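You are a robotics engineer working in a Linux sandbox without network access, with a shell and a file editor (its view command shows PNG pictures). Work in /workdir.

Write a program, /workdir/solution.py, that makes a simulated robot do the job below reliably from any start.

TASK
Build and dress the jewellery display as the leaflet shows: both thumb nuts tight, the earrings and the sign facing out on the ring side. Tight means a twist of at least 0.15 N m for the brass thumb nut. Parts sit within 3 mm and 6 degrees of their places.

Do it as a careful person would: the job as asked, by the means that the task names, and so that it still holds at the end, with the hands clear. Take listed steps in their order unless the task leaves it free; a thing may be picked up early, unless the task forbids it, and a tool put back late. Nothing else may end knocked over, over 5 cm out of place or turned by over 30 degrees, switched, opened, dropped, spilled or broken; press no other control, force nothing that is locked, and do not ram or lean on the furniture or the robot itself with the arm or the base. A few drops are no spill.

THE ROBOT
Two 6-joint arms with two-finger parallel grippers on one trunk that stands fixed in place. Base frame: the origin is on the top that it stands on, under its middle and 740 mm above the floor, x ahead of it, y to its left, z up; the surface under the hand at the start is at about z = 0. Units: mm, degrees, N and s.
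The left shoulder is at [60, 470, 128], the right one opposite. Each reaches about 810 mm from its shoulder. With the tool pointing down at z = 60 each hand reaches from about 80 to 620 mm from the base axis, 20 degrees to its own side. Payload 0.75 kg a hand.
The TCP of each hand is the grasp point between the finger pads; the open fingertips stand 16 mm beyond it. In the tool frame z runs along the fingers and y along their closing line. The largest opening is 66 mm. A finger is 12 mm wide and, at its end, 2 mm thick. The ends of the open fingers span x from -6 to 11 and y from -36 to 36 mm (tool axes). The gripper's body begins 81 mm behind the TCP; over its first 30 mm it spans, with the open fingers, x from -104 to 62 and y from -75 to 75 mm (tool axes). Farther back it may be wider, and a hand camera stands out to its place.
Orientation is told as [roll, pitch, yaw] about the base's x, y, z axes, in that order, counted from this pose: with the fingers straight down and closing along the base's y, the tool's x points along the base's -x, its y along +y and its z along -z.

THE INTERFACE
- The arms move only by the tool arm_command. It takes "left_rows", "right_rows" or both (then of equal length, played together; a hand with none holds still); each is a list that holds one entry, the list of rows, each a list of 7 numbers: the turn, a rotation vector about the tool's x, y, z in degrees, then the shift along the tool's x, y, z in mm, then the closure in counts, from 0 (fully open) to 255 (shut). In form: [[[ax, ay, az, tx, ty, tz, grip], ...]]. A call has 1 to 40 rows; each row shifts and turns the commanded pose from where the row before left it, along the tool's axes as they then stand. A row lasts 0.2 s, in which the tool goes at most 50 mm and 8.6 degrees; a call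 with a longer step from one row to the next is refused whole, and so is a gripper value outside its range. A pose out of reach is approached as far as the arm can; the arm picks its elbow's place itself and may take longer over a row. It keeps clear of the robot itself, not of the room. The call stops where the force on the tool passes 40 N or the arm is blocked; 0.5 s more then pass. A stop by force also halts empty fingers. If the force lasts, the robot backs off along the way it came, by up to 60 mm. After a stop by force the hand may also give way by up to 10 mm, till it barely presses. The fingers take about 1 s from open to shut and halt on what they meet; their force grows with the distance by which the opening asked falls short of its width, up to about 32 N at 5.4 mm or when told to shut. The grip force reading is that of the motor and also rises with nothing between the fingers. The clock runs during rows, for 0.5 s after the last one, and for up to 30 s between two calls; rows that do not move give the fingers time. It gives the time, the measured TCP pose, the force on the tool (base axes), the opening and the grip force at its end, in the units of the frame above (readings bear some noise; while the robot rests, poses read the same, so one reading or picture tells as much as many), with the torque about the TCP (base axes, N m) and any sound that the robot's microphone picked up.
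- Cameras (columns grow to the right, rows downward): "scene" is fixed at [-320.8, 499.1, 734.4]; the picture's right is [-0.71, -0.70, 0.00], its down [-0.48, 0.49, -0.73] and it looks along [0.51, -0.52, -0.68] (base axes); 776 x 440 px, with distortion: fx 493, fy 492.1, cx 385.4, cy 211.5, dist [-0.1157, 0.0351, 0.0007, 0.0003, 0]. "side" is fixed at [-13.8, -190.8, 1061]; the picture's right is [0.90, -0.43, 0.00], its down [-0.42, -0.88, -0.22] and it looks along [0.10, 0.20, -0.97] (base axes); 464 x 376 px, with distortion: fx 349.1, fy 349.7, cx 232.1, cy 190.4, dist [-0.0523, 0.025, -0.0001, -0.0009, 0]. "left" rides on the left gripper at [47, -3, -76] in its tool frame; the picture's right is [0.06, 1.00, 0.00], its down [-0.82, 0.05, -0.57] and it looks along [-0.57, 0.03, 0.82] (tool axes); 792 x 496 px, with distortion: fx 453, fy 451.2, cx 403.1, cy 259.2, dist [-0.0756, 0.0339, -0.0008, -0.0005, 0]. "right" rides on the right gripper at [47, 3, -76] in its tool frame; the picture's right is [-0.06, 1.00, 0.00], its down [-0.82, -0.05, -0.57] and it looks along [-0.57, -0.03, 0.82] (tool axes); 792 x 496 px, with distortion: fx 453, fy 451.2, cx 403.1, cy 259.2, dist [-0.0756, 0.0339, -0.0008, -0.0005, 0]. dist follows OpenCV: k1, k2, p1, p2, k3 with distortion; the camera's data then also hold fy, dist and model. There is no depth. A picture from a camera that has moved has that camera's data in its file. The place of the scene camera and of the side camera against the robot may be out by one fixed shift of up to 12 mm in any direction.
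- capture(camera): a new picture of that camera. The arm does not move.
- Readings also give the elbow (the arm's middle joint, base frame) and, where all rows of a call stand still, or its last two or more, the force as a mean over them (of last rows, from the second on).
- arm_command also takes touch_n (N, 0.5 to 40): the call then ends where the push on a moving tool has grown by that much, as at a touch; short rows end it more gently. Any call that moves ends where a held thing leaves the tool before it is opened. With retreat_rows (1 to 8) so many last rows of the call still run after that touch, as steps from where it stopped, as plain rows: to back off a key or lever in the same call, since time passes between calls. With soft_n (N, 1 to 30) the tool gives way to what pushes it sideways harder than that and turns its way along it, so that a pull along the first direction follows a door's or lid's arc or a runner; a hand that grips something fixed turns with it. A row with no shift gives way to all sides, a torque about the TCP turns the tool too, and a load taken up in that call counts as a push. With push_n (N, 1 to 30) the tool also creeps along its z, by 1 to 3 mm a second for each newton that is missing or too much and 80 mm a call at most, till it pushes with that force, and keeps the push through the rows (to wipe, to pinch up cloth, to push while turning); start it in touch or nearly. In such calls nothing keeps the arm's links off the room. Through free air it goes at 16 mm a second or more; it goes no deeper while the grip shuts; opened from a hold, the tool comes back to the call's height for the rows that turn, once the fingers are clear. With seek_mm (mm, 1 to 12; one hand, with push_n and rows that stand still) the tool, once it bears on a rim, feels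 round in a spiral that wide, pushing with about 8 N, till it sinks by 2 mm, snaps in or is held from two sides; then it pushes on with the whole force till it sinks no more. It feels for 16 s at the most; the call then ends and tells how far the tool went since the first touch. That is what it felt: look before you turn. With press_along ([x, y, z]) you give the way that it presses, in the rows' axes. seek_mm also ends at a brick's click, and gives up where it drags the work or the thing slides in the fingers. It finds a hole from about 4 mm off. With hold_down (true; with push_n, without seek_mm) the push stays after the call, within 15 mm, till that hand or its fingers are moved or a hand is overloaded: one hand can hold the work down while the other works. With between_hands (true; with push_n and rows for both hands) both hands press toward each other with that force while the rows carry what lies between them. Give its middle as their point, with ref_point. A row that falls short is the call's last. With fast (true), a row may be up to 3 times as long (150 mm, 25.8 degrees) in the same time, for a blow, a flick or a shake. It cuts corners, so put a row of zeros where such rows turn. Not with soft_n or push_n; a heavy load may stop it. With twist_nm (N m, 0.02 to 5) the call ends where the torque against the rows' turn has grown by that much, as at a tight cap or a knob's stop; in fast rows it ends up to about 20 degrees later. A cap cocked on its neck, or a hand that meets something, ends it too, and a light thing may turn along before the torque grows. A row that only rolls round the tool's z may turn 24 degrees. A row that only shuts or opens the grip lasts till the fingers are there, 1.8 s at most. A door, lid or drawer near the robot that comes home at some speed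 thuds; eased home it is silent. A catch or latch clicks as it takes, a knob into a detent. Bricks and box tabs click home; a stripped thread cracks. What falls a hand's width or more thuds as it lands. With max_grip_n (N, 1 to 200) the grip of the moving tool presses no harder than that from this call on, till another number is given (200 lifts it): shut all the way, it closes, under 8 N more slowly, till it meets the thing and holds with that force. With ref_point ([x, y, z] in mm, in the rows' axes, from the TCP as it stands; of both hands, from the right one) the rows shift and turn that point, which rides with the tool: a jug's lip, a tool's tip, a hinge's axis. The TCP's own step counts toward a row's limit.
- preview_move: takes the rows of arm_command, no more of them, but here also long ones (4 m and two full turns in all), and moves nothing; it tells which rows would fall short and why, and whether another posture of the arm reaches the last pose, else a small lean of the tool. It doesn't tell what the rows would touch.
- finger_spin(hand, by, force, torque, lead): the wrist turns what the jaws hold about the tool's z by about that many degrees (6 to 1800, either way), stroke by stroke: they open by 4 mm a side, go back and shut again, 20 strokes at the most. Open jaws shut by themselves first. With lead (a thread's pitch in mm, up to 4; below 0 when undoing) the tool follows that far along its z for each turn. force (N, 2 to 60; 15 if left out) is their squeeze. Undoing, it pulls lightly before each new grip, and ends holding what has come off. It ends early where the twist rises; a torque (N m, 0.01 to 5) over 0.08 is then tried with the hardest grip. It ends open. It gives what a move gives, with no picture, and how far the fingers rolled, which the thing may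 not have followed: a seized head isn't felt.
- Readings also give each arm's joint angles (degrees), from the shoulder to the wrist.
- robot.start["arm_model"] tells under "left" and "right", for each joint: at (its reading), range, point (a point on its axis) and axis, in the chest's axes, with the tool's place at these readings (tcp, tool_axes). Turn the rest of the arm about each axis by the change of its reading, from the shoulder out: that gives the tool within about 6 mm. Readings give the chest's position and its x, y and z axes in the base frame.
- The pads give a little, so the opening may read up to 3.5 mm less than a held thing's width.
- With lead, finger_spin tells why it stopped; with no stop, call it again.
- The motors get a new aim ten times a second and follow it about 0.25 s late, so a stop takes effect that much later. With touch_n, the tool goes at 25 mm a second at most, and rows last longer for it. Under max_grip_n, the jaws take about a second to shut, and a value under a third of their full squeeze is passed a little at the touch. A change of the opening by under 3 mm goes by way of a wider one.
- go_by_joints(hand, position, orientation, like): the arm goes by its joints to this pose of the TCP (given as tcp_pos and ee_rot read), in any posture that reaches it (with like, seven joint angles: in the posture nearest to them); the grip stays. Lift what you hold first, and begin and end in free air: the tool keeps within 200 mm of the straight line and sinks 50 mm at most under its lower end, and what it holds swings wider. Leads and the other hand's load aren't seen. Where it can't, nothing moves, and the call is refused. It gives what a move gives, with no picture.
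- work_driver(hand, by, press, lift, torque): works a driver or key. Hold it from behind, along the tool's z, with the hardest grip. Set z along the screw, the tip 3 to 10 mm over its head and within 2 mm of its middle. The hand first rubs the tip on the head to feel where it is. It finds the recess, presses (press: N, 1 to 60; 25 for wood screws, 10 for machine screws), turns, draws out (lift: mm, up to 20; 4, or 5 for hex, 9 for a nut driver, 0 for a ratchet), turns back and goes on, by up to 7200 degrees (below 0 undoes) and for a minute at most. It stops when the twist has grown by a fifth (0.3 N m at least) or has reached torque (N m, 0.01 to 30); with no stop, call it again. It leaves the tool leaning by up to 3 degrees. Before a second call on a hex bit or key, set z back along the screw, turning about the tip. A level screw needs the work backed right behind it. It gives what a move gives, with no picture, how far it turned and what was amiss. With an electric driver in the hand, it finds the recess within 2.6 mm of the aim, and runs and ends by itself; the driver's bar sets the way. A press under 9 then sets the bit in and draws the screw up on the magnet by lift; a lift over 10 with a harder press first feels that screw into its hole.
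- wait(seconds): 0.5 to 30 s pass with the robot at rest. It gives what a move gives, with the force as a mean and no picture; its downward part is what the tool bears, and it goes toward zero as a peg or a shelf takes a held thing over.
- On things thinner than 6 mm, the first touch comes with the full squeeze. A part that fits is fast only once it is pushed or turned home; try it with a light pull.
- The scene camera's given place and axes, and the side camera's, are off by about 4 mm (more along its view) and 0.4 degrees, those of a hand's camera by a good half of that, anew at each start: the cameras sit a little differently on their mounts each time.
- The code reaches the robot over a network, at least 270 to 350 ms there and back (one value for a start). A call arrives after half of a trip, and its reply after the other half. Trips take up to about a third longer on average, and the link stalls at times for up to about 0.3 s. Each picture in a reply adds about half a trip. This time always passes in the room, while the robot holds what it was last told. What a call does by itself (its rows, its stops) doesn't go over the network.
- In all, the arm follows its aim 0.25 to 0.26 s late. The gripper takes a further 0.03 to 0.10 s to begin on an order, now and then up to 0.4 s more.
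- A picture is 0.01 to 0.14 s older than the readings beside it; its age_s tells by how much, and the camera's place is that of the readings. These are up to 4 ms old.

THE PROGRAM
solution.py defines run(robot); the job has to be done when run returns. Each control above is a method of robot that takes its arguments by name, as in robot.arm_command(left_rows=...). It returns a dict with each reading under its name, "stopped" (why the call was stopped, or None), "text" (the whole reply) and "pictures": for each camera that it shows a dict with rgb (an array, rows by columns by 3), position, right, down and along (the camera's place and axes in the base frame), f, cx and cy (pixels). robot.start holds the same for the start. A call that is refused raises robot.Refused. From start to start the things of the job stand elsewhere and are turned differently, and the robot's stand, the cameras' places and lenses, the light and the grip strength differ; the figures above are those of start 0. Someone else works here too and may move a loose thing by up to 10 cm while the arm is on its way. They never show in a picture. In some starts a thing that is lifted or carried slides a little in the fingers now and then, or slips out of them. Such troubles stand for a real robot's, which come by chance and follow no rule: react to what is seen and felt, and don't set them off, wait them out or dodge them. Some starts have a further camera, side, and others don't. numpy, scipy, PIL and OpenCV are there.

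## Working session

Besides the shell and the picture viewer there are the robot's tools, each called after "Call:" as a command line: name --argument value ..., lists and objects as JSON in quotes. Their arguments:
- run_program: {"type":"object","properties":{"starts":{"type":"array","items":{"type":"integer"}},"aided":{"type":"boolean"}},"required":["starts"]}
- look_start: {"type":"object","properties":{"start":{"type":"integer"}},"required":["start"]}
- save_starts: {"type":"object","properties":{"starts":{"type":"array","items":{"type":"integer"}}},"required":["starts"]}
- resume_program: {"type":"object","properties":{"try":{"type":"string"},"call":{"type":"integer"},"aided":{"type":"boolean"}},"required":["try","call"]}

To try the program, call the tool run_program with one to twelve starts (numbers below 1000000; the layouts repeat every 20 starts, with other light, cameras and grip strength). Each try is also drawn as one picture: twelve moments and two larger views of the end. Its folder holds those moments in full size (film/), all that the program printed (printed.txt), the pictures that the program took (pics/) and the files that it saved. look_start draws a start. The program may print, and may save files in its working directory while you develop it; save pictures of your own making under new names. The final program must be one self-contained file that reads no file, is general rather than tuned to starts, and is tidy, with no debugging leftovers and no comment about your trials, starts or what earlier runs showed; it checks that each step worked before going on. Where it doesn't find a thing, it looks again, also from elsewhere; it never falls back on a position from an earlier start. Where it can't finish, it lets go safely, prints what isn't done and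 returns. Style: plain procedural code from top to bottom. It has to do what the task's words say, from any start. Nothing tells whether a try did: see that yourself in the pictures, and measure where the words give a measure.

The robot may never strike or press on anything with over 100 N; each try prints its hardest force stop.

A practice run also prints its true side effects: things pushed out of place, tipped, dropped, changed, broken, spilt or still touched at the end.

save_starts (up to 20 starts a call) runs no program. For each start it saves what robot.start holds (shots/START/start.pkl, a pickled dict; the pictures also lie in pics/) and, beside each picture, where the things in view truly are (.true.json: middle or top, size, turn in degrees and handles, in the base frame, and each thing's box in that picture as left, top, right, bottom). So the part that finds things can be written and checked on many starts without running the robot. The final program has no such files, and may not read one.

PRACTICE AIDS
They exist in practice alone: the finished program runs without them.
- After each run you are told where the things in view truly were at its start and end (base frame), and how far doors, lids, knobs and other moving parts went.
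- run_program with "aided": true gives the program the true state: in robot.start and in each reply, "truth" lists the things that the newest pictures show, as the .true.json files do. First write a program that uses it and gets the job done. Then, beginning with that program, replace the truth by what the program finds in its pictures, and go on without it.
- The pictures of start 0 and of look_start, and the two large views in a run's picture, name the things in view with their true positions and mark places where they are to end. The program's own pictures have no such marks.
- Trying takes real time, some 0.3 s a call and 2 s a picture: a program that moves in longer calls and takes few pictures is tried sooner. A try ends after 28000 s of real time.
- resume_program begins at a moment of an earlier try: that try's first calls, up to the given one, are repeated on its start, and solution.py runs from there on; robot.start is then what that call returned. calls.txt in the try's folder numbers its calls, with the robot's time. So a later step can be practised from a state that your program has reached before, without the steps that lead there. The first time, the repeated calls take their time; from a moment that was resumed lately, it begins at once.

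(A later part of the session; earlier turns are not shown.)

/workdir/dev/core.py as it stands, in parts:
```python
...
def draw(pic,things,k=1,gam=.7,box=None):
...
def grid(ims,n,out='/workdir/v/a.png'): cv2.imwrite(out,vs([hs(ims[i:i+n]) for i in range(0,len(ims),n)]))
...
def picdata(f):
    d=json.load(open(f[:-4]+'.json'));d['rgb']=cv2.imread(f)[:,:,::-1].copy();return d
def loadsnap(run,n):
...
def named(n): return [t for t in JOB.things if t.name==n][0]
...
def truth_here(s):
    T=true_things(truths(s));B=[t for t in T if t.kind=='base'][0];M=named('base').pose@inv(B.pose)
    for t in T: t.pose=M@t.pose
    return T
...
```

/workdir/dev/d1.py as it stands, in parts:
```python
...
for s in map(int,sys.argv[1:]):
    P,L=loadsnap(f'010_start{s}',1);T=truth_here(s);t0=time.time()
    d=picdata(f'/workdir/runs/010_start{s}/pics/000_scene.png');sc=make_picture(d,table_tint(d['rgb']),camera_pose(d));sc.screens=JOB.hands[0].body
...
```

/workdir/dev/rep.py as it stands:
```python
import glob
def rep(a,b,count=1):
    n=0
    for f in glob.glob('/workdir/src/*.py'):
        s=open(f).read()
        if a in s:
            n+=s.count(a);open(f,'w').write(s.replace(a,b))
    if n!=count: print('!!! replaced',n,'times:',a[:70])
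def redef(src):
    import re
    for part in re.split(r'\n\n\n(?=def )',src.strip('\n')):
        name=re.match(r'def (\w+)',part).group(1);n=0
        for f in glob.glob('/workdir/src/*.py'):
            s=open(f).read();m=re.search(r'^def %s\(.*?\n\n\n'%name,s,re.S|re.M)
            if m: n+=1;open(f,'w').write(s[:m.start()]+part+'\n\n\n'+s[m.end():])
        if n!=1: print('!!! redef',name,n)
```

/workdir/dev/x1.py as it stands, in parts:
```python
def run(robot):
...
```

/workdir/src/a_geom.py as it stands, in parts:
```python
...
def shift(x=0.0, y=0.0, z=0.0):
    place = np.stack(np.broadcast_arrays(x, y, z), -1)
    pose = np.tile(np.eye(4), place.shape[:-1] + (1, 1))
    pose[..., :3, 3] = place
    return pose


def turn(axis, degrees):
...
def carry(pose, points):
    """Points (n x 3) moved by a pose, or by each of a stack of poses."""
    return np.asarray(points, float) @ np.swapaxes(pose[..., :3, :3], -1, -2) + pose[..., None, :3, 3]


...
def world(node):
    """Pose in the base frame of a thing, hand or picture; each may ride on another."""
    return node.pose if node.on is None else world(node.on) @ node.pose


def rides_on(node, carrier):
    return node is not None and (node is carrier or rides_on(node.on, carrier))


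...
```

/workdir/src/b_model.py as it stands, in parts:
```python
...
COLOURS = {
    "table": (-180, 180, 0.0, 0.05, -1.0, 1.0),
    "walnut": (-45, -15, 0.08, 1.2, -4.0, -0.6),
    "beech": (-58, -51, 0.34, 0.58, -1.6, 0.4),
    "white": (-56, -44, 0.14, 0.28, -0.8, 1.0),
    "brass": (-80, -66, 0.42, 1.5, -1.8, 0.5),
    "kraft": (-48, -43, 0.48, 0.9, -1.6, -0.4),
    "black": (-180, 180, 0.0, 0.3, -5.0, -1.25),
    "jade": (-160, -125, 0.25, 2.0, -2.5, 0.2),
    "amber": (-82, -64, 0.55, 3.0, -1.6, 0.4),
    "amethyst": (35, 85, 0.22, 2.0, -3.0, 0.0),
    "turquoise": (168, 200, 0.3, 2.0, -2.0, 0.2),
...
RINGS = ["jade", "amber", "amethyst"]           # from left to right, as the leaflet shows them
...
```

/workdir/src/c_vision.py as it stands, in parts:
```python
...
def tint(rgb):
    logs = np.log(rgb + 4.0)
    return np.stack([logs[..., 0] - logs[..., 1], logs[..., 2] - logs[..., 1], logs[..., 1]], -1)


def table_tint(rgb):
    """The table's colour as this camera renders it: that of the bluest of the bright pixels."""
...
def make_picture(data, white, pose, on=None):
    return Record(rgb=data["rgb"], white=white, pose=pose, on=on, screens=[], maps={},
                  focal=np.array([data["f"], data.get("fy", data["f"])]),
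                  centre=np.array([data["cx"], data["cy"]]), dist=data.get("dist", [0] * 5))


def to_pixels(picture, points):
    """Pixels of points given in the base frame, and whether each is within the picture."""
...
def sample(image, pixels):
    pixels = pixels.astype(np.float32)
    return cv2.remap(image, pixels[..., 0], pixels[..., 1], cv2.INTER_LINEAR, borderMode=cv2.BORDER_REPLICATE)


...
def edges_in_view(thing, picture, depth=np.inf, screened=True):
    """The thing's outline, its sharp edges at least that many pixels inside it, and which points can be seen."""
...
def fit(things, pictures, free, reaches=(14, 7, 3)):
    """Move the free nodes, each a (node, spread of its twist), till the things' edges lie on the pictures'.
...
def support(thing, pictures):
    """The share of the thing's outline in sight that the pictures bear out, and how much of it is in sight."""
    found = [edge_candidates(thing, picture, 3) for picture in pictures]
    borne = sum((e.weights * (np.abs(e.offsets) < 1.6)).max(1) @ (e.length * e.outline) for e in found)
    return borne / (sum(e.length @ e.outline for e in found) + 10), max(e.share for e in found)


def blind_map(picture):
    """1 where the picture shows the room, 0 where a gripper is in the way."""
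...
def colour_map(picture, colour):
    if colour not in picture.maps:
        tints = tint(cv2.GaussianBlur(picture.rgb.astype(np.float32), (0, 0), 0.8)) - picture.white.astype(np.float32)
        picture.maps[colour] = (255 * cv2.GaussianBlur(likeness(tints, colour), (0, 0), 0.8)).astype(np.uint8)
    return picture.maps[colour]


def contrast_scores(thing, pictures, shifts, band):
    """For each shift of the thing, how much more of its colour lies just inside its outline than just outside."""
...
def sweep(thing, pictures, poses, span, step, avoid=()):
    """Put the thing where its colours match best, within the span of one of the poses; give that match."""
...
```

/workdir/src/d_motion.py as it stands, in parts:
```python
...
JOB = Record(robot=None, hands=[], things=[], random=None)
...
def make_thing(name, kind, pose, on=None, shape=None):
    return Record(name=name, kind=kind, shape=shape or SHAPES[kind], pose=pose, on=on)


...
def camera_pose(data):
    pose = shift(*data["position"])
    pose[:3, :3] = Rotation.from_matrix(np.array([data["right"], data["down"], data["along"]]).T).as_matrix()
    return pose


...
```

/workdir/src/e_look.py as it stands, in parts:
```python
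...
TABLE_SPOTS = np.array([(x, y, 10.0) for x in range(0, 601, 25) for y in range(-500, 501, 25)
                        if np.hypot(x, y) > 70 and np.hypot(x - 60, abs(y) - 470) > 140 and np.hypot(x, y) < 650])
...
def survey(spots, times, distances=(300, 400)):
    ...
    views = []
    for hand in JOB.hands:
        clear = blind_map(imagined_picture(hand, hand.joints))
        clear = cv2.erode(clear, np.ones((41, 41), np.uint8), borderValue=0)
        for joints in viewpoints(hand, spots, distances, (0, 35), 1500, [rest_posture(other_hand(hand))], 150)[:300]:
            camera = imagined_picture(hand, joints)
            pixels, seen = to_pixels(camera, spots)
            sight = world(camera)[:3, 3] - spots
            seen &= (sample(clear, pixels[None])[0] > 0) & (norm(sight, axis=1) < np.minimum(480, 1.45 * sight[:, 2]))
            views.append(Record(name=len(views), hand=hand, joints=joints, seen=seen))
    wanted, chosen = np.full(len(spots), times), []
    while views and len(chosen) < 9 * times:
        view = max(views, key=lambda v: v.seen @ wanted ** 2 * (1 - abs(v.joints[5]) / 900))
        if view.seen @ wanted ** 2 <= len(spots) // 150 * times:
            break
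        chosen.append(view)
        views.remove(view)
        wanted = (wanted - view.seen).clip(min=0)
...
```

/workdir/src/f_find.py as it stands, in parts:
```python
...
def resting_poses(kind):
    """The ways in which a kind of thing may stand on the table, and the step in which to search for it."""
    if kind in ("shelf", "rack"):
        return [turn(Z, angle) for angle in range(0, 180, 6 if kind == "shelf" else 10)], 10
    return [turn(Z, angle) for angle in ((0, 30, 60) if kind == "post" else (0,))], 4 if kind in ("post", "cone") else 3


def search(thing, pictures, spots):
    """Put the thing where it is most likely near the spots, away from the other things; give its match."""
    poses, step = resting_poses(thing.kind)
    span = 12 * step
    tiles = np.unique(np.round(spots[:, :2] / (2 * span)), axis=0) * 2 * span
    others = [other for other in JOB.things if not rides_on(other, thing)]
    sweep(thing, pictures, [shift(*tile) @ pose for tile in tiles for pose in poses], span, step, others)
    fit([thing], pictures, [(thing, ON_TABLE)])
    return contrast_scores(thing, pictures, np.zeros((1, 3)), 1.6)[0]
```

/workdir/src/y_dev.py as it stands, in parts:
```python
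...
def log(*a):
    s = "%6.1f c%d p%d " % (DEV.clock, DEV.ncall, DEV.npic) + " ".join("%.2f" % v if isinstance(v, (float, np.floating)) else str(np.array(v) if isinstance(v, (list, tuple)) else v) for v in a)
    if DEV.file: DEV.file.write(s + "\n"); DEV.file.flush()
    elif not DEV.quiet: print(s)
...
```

```bash
cat /tmp/a.txt /tmp/b.txt; kill -- -$(cat /tmp/bash_jobs.1000/ab0771bf388d/pid); cd /workdir/dev; cat > /tmp/pr.py <<'EOF'
import sys; sys.path.insert(0,'/workdir/dev')
from core import *
import cProfile,pstats
P,L=loadsnap(f'010_start0',1)
cProfile.run('search(make_thing("a","cone",np.eye(4)),P,TABLE_SPOTS);search(make_thing("a","rack",np.eye(4)),P,TABLE_SPOTS)','/tmp/prof')
pstats.Stats('/tmp/prof').sort_stats('tottime').print_stats(8)
EOF
OMP_NUM_THREADS=1 python /tmp/pr.py | tail -16 | cut -c1-150
```

```text
0 leaflet 0.34 [434. -24.] [439.88 -20.86   0.27] 0.69
rack 0.53 0.85 e-1.0 | shel 0.75 0.91 e0.6 | post 0.55 0.74 e1.3 | post 0.41 0.76 e0.8 | cone 0.66 0.81 e1.2 | cone 0.55 0.70 e1.4 | cone 0.58 0.72 e1.2 | nut 0.64 0.84 e0.8 | nut 0.59 0.77 e1.5 | jade 0.40 0.70 e0.8 | ambe 0.65 0.78 e0.6 | amet 0.81 0.94 e0.8 |  58s
   next: rack 0.12 0.04 | shel 0.17 0.31 | post -0.01 0.10 | cone 0.15 0.44 | nut 0.04 0.04 | jade 0.01 0.02 | ambe 0.02 0.05 | amet 0.10 0.01 | 
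1 leaflet 0.48 [554.   8.] [552.4    4.53  -0.06] 0.78
rack 0.65 0.85 e-1.0 | shel 0.73 0.80 e1.6 | post 0.53 0.82 e1.9 | post 0.39 0.34 e2.4 | cone 0.55 0.61 e4.2 | cone 0.47 0.63 e3.1 | cone 0.43 0.58 e3.7 | nut 0.70 0.90 e1.6 | nut 0.43 0.66 e2.8 | jade 0.64 0.63 e1.5 | ambe 0.12 0.49 e5.1 | amet 0.84 0.74 e5.4 |  75s
   next: rack 0.18 0.05 | shel 0.31 0.13 | post 0.52 0.00 | cone 0.09 0.14 | nut 0.03 0.03 | jade 0.02 0.02 | ambe 0.03 0.00 | amet 0.09 0.01 | 
2 leaflet 0.37 [442.  40.] [448.46  53.54   0.89] 0.70
rack 0.57 0.78 e-1.0 | shel 0.75 0.91 e1.9 | post 0.49 0.68 e2.0 | post 0.49 0.75 e0.6 | cone 0.59 0.78 e2.2 | cone 0.47 0.67 e2.8 | cone 0.60 0.73 e1.9 | nut 0.60 0.81 e1.7 | nut 0.63 0.83 e0.7 | jade 0.73 0.71 e2.5 | ambe 0.33 0.71 e2.2 | amet 0.84 0.87 e1.7 |  76s
   next: rack 0.01 0.02 | shel 0.34 0.10 | post 0.22 0.31 | cone 0.01 0.01 | nut 0.01 0.00 | jade 0.04 0.02 | ambe 0.05 0.01 | amet -0.02 0.07 | 
3 leaflet 0.30 [530.  -8.] [537.06  -0.48  -2.98] 0.77
rack 0.67 0.81 e-1.0 | shel 0.67 0.80 e22.1 | post 0.61 0.84 e0.6 | post 0.42 0.76 e1.3 | cone 0.67 0.83 e0.8 | cone 0.57 0.82 e1.4 | cone 0.62 0.79 e0.7 | nut 0.59 0.80 e1.3 | nut 0.52 0.64 e0.5 | jade 0.69 0.84 e0.1 | ambe 0.16 0.69 e1.0 | amet 0.80 0.95 e1.1 |  66s
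   next: rack 0.02 0.30 | shel 0.42 0.12 | post 0.06 0.07 | cone 0.02 0.01 | nut 0.06 0.00 | jade 0.02 0.03 | ambe 0.09 0.01 | amet 0.04 0.07 | 
4 leaflet 0.29 [ 538. -104.] [ 546.42 -111.46   -1.26] 0.58
rack 0.66 0.88 e-1.0 | shel 0.85 0.97 e0.3 | post 0.66 0.88 e0.2 | post 0.54 0.91 e1.2 | cone 0.70 0.88 e0.1 | cone 0.64 0.85 e0.7 | cone 0.53 0.77 e1.5 | nut 0.63 0.84 e0.5 | nut 0.66 0.90 e0.9 | jade 0.73 0.84 e0.6 | ambe 0.76 0.89 e0.5 | amet 0.87 0.91 e0.6 |  57s
   next: rack 0.16 0.01 | shel 0.20 0.52 | post 0.19 0.02 | cone 0.05 0.03 | nut 0.04 0.01 | jade 0.03 0.02 | ambe 0.03 0.03 | amet 0.10 0.01 | 
5 leaflet 0.40 [474.  24.] [482.39  34.95   0.38] 0.79
rack 0.59 0.81 e-1.0 | shel 0.73 0.83 e0.8 | post 0.60 0.81 e0.8 | post 0.51 0.84 e0.7 | cone 0.66 0.81 e1.3 | cone 0.63 0.71 e1.5 | cone 0.67 0.79 e0.8 | nut 0.68 0.88 e1.0 | nut 0.60 0.77 e1.5 | jade 0.73 0.79 e0.9 | ambe 0.52 0.74 e1.6 | amet 0.69 0.82 e1.4 |  74s
   next: rack 0.05 0.00 | shel 0.21 0.03 | post 0.17 0.25 | cone 0.05 0.04 | nut 0.01 0.00 | jade 0.02 0.02 | ambe 0.06 0.01 | amet 0.03 0.01 | 
6 leaflet 0.43 [530.  88.] [534.19  56.21   1.18] 0.84
rack 0.69 0.87 e-1.0 | shel 0.81 0.95 e0.7 | post 0.53 0.82 e0.8 | post 0.43 0.63 e0.8 | cone 0.64 0.73 e1.7 | cone 0.53 0.70 e2.5 | cone 0.54 0.67 e2.8 | nut 0.73 0.80 e0.8 | nut 0.57 0.76 e2.1 | jade 0.70 0.76 e1.7 | ambe 0.56 0.80 e1.2 | amet 0.65 0.87 e1.3 |  78s
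   next: rack 0.09 0.03 | shel 0.22 0.71 | post 0.11 0.13 | cone 0.07 0.11 | nut 0.05 0.01 | jade 0.07 0.01 | ambe 0.04 0.00 | amet 0.05 0.01 | 
7 leaflet 0.30 [506. -32.] [490.26 -20.54   0.26] 0.71
rack 0.65 0.84 e-1.0 | shel 0.79 0.96 e0.5 | post 0.53 0.84 e0.8 | post 0.51 0.79 e0.8 | cone 0.55 0.76 e1.1 | cone 0.57 0.70 e0.4 | cone 0.56 0.83 e1.7 | nut 0.65 0.64 e0.2 | nut 0.75 0.86 e1.1 | jade 0.37 0.73 e0.7 | ambe 0.55 0.70 e0.9 | amet 0.64 0.77 e0.3 |  77s
   next: rack 0.10 0.01 | shel 0.08 0.34 | post 0.07 0.06 | cone 0.07 0.13 | nut -0.02 0.02 | jade 0.06 0.01 | ambe 0.07 0.02 | amet 0.03 0.01 | 
         2478192 function calls (2478084 primitive calls) in 14.265 seconds

   Ordered by: internal time
   List reduced from 240 to 8 due to restriction <8>

   ncalls  tottime  percall  cumtime  percall filename:lineno(function)
    17056    3.359    0.000    6.203    0.000 /workdir/src/c_vision.py:35(to_pixels)
    10290    1.807    0.000    3.023    0.000 /workdir/src/c_vision.py:216(<genexpr>)
     9972    1.772    0.000    1.772    0.000 {remap}
    79483    1.677    0.000    1.677    0.000 {method 'reduce' of 'numpy.ufunc' objects}
      300    1.085    0.004   13.645    0.045 /workdir/src/c_vision.py:199(contrast_scores)
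    35753    1.033    0.000    1.107    0.000 /workdir/src/a_geom.py:52(carry)
     3812    0.343    0.000    0.894    0.000 /workdir/src/c_vision.py:53(hidden_by)
     3064    0.342    0.000    2.449    0.001 /workdir/src/c_vision.py:70(edges_in_view)
```

```bash
cd /workdir/dev && cat > /tmp/p.py <<'EOF'
import sys; sys.path.insert(0,'/workdir/dev')
from rep import *
redef('''def search(thing, pictures, spots):
    """Put the thing at its likeliest place near the spots, away from the other things; tell if it is there."""
    poses, step = resting_poses(thing.kind)
    spots = spots * [1, 1, 0] + [0, 0, thing.shape.boxes[0, :, 2].mean()]
    votes = np.zeros(len(spots))
    for picture in pictures:
        pixels, seen = to_pixels(picture, spots[None])
        nearby = cv2.dilate(colour_map(picture, thing.shape.colour[0]), np.ones((51, 51), np.uint8))
        votes += (seen * sample(blind_map(picture), pixels) * ((sample(nearby, pixels) > 128) - 0.4))[0]
    tiles = np.unique(np.round(spots[votes > 0, :2] / (14 * step)), axis=0) * 14 * step
    others = [other for other in JOB.things if not rides_on(other, thing)]
    guesses = [make_thing(thing.name, thing.kind, None) for _ in tiles]
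    for guess, tile in zip(guesses, tiles):
        guess.match = sweep(guess, pictures, [shift(*tile) @ pose for pose in poses], 7 * step, step, others)
    for guess in sorted(guesses, key=lambda g: -g.match)[:4]:
        sweep(guess, pictures, [guess.pose @ turn(Z, angle) for angle in (-3, -1, 1, 3)], 3 * step, step / 3, others)
        fit([guess], pictures, [(guess, ON_TABLE)])
        if is_there(guess, pictures):
            thing.pose, thing.on = guess.pose, None
            return True
    return False''')
rep('def search(','''def is_there(thing, pictures):
    """Whether the pictures show the thing's edges and colours where it is thought to be."""
    borne, share = support(thing, pictures)
    match = contrast_scores(thing, pictures, np.zeros((1, 3)), 1.6)[0]
    log("is_there", thing.name, borne, share, match)
    return borne > 0.3 and share > 0.3 and borne * match > 0.12


def search(''')
EOF
python /tmp/p.py; python - <<'EOF'
from core import *
ims={k:[] for k in RINGS+['nut']}
for s in range(9):
    P,L=loadsnap(f'010_start{s}',1);T=truth_here(s);o=''
    for t in T[:3]+[t for t in T if t.kind=='jade']:
        p=max(P,key=lambda p:support(t,[p])[1]-norm(world(p)[:3,3]-t.pose[:3,3])/2000);fit([t],[p],[(t,ON_TABLE)])
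        u,v=to_pixels(p,[t.pose[:3,3]+[0,0,5]])[0][0].astype(int);u=np.clip(u,26,766);v=np.clip(v,26,470)
        ims[t.kind].append(draw(p,[],3.3,.7,(u-26,v-26,u+26,v+26)))
        e=edges_in_view(t,p);w=tint(sample(cv2.GaussianBlur(p.rgb.astype(np.float32),(0,0),.8),(e.pixels-2.2*e.normals)[None])[0])-p.white
        o+=' | %s %s %s %s'%(t.kind[:3],np.percentile(np.degrees(np.arctan2(w[:,1],w[:,0])),[10,90]).round(),np.percentile(np.hypot(w[:,0],w[:,1]),[10,90]),np.percentile(w[:,2],[10,90]).round(1))
    print(s,o)
grid(sum(ims.values(),[]),9)
EOF
```

```text
0  | amb [-68. -65.] [0.78 0.96] [-0.5 -0.1] | ame [49. 59.] [0.53 0.7 ] [-1.3 -0.7] | nut [-71. -65.] [0.46 0.81] [-0.4  0. ] | jad [-129. -117.] [0.31 0.52] [-0.3 -0.1]
1  | amb [-60. -46.] [0.18 0.42] [-0.7  0.1] | ame [54. 70.] [0.33 0.73] [-1.  -0.6] | nut [-72. -64.] [0.36 0.53] [-0.2  0.1] | jad [-145. -135.] [0.38 0.81] [-0.8 -0. ]
2  | amb [-61. -42.] [0.22 0.59] [-0.6  0.1] | ame [51. 58.] [0.53 0.74] [-1.3 -0.9] | nut [-73. -66.] [0.48 0.74] [-1.  -0.6] | jad [-145. -126.] [0.35 0.62] [-1.  -0.3]
3  | amb [-65. -60.] [0.56 0.75] [-0.1  0.1] | ame [52. 55.] [0.63 0.71] [-1.2 -1. ] | nut [-70. -39.] [0.2  0.56] [-0.4  0.3] | jad [-137. -132.] [0.59 0.69] [-0.6 -0.2]
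4  | amb [-70. -65.] [0.79 1.03] [-0.8 -0.3] | ame [48. 63.] [0.47 0.72] [-1.2 -0.7] | nut [-73. -60.] [0.3  0.76] [-0.4  0.1] | jad [-135. -132.] [0.56 0.66] [-0.4 -0.3]
5  | amb [-72. -68.] [0.82 1.  ] [-0.7 -0.1] | ame [ 0. 35.] [0.15 0.27] [-0.3 -0. ] | nut [-71. -59.] [0.32 0.85] [-0.7 -0.1] | jad [-124. -107.] [0.25 0.4 ] [-0.1  0. ]
6  | amb [-69. -64.] [0.76 1.  ] [-1.1 -0.3] | ame [-29.  18.] [0.14 0.19] [-0.2  0. ] | nut [-73. -54.] [0.22 0.57] [-0.6  0.1] | jad [-128. -107.] [0.26 0.46] [-0.3 -0. ]
7  | amb [-66. -64.] [0.81 0.89] [-0.3 -0.2] | ame [-29.   7.] [0.14 0.2 ] [-0.3  0.2] | nut [-70. -68.] [0.7  0.88] [-0.6 -0.3] | jad [-122.  -98.] [0.24 0.38] [-0.2  0. ]
8  | amb [-70. -65.] [0.72 1.08] [-0.7 -0.2] | ame [-25.   9.] [0.14 0.2 ] [-0.1  0. ] | nut [-71. -64.] [0.34 0.65] [-0.6 -0.2] | jad [-132.  -82.] [0.19 0.46] [-0.8 -0.3]
```

View /workdir/v/a.png

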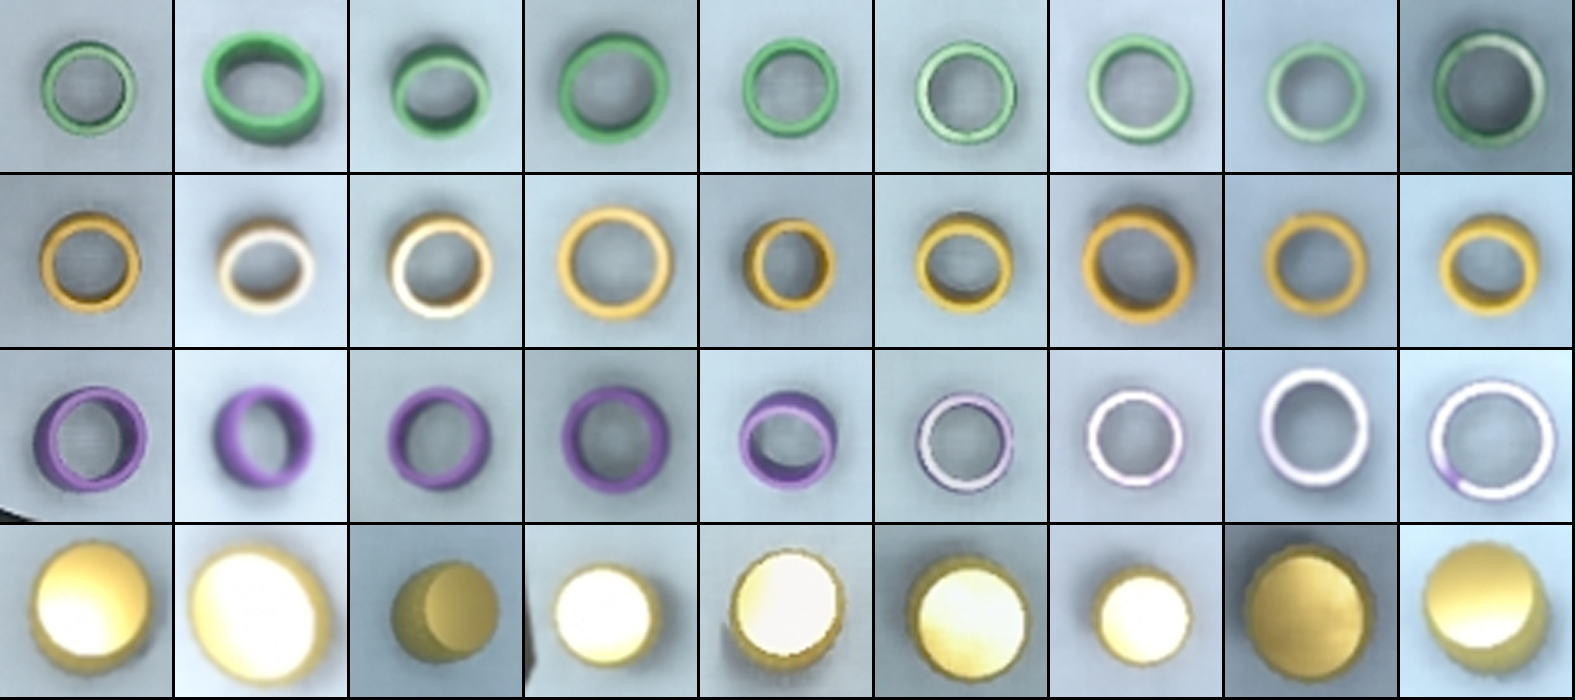

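```bash
cd /workdir/dev && cat > /tmp/p.py <<'EOF'
import sys; sys.path.insert(0,'/workdir/dev')
from rep import *
rep('"jade": (-160, -125, 0.25','"jade": (-160, -112, 0.25')
rep('"amber": (-82, -64, 0.55','"amber": (-82, -61, 0.55')
rep('"amethyst": (35, 85, 0.22','"amethyst": (15, 85, 0.2')
rep('"brass": (-80, -66, 0.42','"brass": (-80, -65, 0.38')
rep('''            seen &= (sample(clear, pixels[None])[0] > 0) & (norm(sight, axis=1) < np.minimum(480, 1.45 * sight[:, 2]))
''','''            slant = norm(sight[:, :2], axis=1) / sight[:, 2]       # from straight above, glare hides the colours
            seen &= (sample(clear, pixels[None])[0] > 0) & (norm(sight, axis=1) < 480) & (slant > 0.15) & (slant < 1.1)
''')
rep('''        if is_there(guess, pictures):
''','''        if is_there(guess, pictures) and is_hollow(guess, pictures) == (thing.kind in RINGS):
''')
rep('def search(','''def is_hollow(thing, pictures):
    """Whether the table shows through the thing's middle."""
    votes = 0
    for picture in pictures:
        pixel, seen = to_pixels(picture, carry(world(thing), [[thing.shape.middle]]))
        shade = sample(colour_map(picture, list(COLOURS).index("shade")), pixel) / 255
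        votes += (seen * sample(blind_map(picture), pixel) * (shade - 0.3)).sum()
    return votes > 0


def search(''')
rep('''    "walnut": (''','''    "shade": (-180, 180, 0.0, 0.14, -1.5, 0.0),
    "walnut": (''')
EOF
python /tmp/p.py; cat > d1.py <<'EOF'
from core import *
import core
LOG=[];core.log=lambda *a:LOG.append(a)
for s in map(int,sys.argv[1:]):
    P,L=loadsnap(f'010_start{s}',1);T=truth_here(s);t0=time.time()
    d=picdata(f'/workdir/runs/010_start{s}/pics/000_scene.png');sc=make_picture(d,table_tint(d['rgb']),camera_pose(d));sc.screens=JOB.hands[0].body
    lf=named('leaflet');a=sweep(lf,[sc],[shift(530,-40)],150,8);b=lf.pose[:2,3]
    fit([lf],P+[L],[(lf,[10,10,.1,.1,.1,1])],(24,10,3))
    o=''
    for i,k in enumerate(['rack','shelf','post','post','cone','cone','cone','nut','nut']+RINGS):
        t=make_thing(k+str(i),k,np.eye(4));LOG.clear();ok=search(t,P,TABLE_SPOTS);JOB.things.append(t)
        for p in P: p.screens.append(t)
        e=min([norm(u.pose[:2,3]-t.pose[:2,3]) for u in T if u.kind==k] or [-1])
        o+='%s %s%.2f e%.0f | '%(k[:3],'' if ok and len(LOG)==1 else 'NO%d%s '%(len(LOG),ok),LOG[-1][2]*LOG[-1][4],e)
    print(s,o,'%.0fs'%(time.time()-t0),flush=True)
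EOF
export OMP_NUM_THREADS=1; (python d1.py 0 1 2 3 > /tmp/a.txt 2>&1 & python d1.py 4 5 6 7 8 > /tmp/b.txt 2>&1; wait; cat /tmp/a.txt /tmp/b.txt)
```

```text
0 rac 0.45 e-1 | she 0.68 e1 | pos 0.42 e1 | pos 0.34 e1 | con 0.54 e1 | con 0.39 e1 | con 0.43 e1 | nut 0.59 e1 | nut 0.48 e2 | jad 0.31 e1 | amb 0.50 e1 | ame 0.75 e1 |  42s
1 rac 0.56 e-1 | she 0.59 e2 | pos 0.45 e2 | pos 0.36 e4 | con NO4False 0.31 e243 | con NO4False 0.31 e243 | con NO4False 0.31 e243 | nut 0.69 e2 | nut 0.32 e3 | jad 0.41 e2 | amb NO4False 0.00 e418 | ame 0.64 e5 |  33s
2 rac 0.45 e-1 | she 0.69 e2 | pos 0.34 e2 | pos 0.37 e1 | con 0.45 e2 | con 0.31 e3 | con 0.44 e2 | nut 0.54 e2 | nut 0.56 e1 | jad 0.54 e2 | amb 0.28 e2 | ame 0.74 e2 |  35s
3 rac 0.54 e-1 | she 0.72 e0 | pos 0.52 e1 | pos 0.34 e1 | con 0.55 e1 | con 0.47 e1 | con 0.48 e1 | nut 0.52 e1 | nut 0.39 e1 | jad 0.60 e0 | amb 0.18 e1 | ame 0.77 e1 |  34s
4 rac 0.58 e-1 | she 0.83 e0 | pos 0.60 e0 | pos 0.50 e1 | con 0.60 e0 | con NO4False 0.41 e150 | con NO4False 0.41 e150 | nut 0.60 e1 | nut 0.64 e1 | jad 0.68 e1 | amb 0.70 e1 | ame 0.79 e1 |  38s
5 rac 0.48 e-1 | she 0.61 e1 | pos 0.49 e1 | pos 0.44 e1 | con 0.53 e1 | con 0.44 e1 | con 0.53 e1 | nut 0.65 e1 | nut 0.47 e2 | jad 0.69 e1 | amb 0.40 e2 | ame 0.63 e1 |  35s
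6 rac 0.60 e-1 | she 0.76 e1 | pos 0.45 e1 | pos 0.29 e1 | con 0.47 e2 | con NO4False 0.02 e254 | con NO4False 0.02 e254 | nut 0.63 e1 | nut NO4False 0.01 e437 | jad 0.58 e2 | amb 0.49 e1 | ame 0.58 e1 |  34s
7 rac 0.55 e-1 | she 0.76 e0 | pos 0.47 e1 | pos 0.42 e1 | con 0.42 e1 | con 0.40 e0 | con NO4False 0.01 e345 | nut 0.47 e0 | nut 0.69 e1 | jad 0.46 e1 | amb 0.52 e1 | ame 0.54 e0 |  38s
8 rac 0.42 e-1 | she 0.61 e0 | pos 0.48 e1 | pos 0.35 e1 | con 0.41 e1 | con 0.40 e1 | con NO4False 0.00 e245 | nut 0.62 e0 | nut 0.44 e2 | jad 0.55 e1 | amb 0.58 e1 | ame 0.49 e1 |  35s
```

```bash
cd /workdir/dev && python - <<'EOF'
from core import *
import core
LOG=[];core.log=lambda *a:LOG.append(a)
for s in range(9):
    P,L=loadsnap(f'010_start{s}',1);T=truth_here(s);o=''
    for t in [t for t in T if t.kind in('amber','nut')]:
        o+=' | '+t.kind
        for k in('amber','nut'):
            g=make_thing('g',k,t.pose);fit([g],P,[(g,ON_TABLE)]);is_there(g,P);o+=' %s %.2f %.2f'%(k[0],LOG[-1][2],LOG[-1][4])
        o+=' h%d'%is_hollow(g,P)
    print(s,o)
EOF
```

```text
0  | amber a 0.79 0.65 n 0.50 0.36 h1 | nut a 0.62 0.48 n 0.83 0.70 h0 | nut a 0.55 0.58 n 0.77 0.63 h0
1  | amber a 0.50 0.14 n 0.37 0.10 h1 | nut a 0.49 0.43 n 0.67 0.46 h0 | nut a 0.61 0.56 n 0.91 0.76 h0
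2  | amber a 0.75 0.39 n 0.44 0.20 h1 | nut a 0.54 0.52 n 0.84 0.68 h0 | nut a 0.62 0.48 n 0.76 0.67 h0
3  | amber a 0.73 0.24 n 0.40 0.08 h1 | nut a 0.52 0.37 n 0.65 0.60 h0 | nut a 0.56 0.47 n 0.79 0.66 h0
4  | amber a 0.90 0.78 n 0.59 0.47 h1 | nut a 0.77 0.54 n 0.87 0.69 h0 | nut a 0.56 0.48 n 0.91 0.70 h0
5  | amber a 0.74 0.53 n 0.57 0.40 h1 | nut a 0.56 0.38 n 0.76 0.62 h0 | nut a 0.56 0.48 n 0.88 0.73 h0
6  | amber a 0.80 0.59 n 0.47 0.36 h1 | nut a 0.71 0.41 n 0.78 0.63 h1 | nut a 0.70 0.54 n 0.81 0.78 h0
7  | amber a 0.75 0.68 n 0.55 0.30 h1 | nut a 0.68 0.67 n 0.87 0.79 h0 | nut a 0.59 0.48 n 0.67 0.71 h0
8  | amber a 0.84 0.70 n 0.55 0.38 h1 | nut a 0.51 0.29 n 0.81 0.52 h0 | nut a 0.68 0.53 n 0.89 0.68 h0
```

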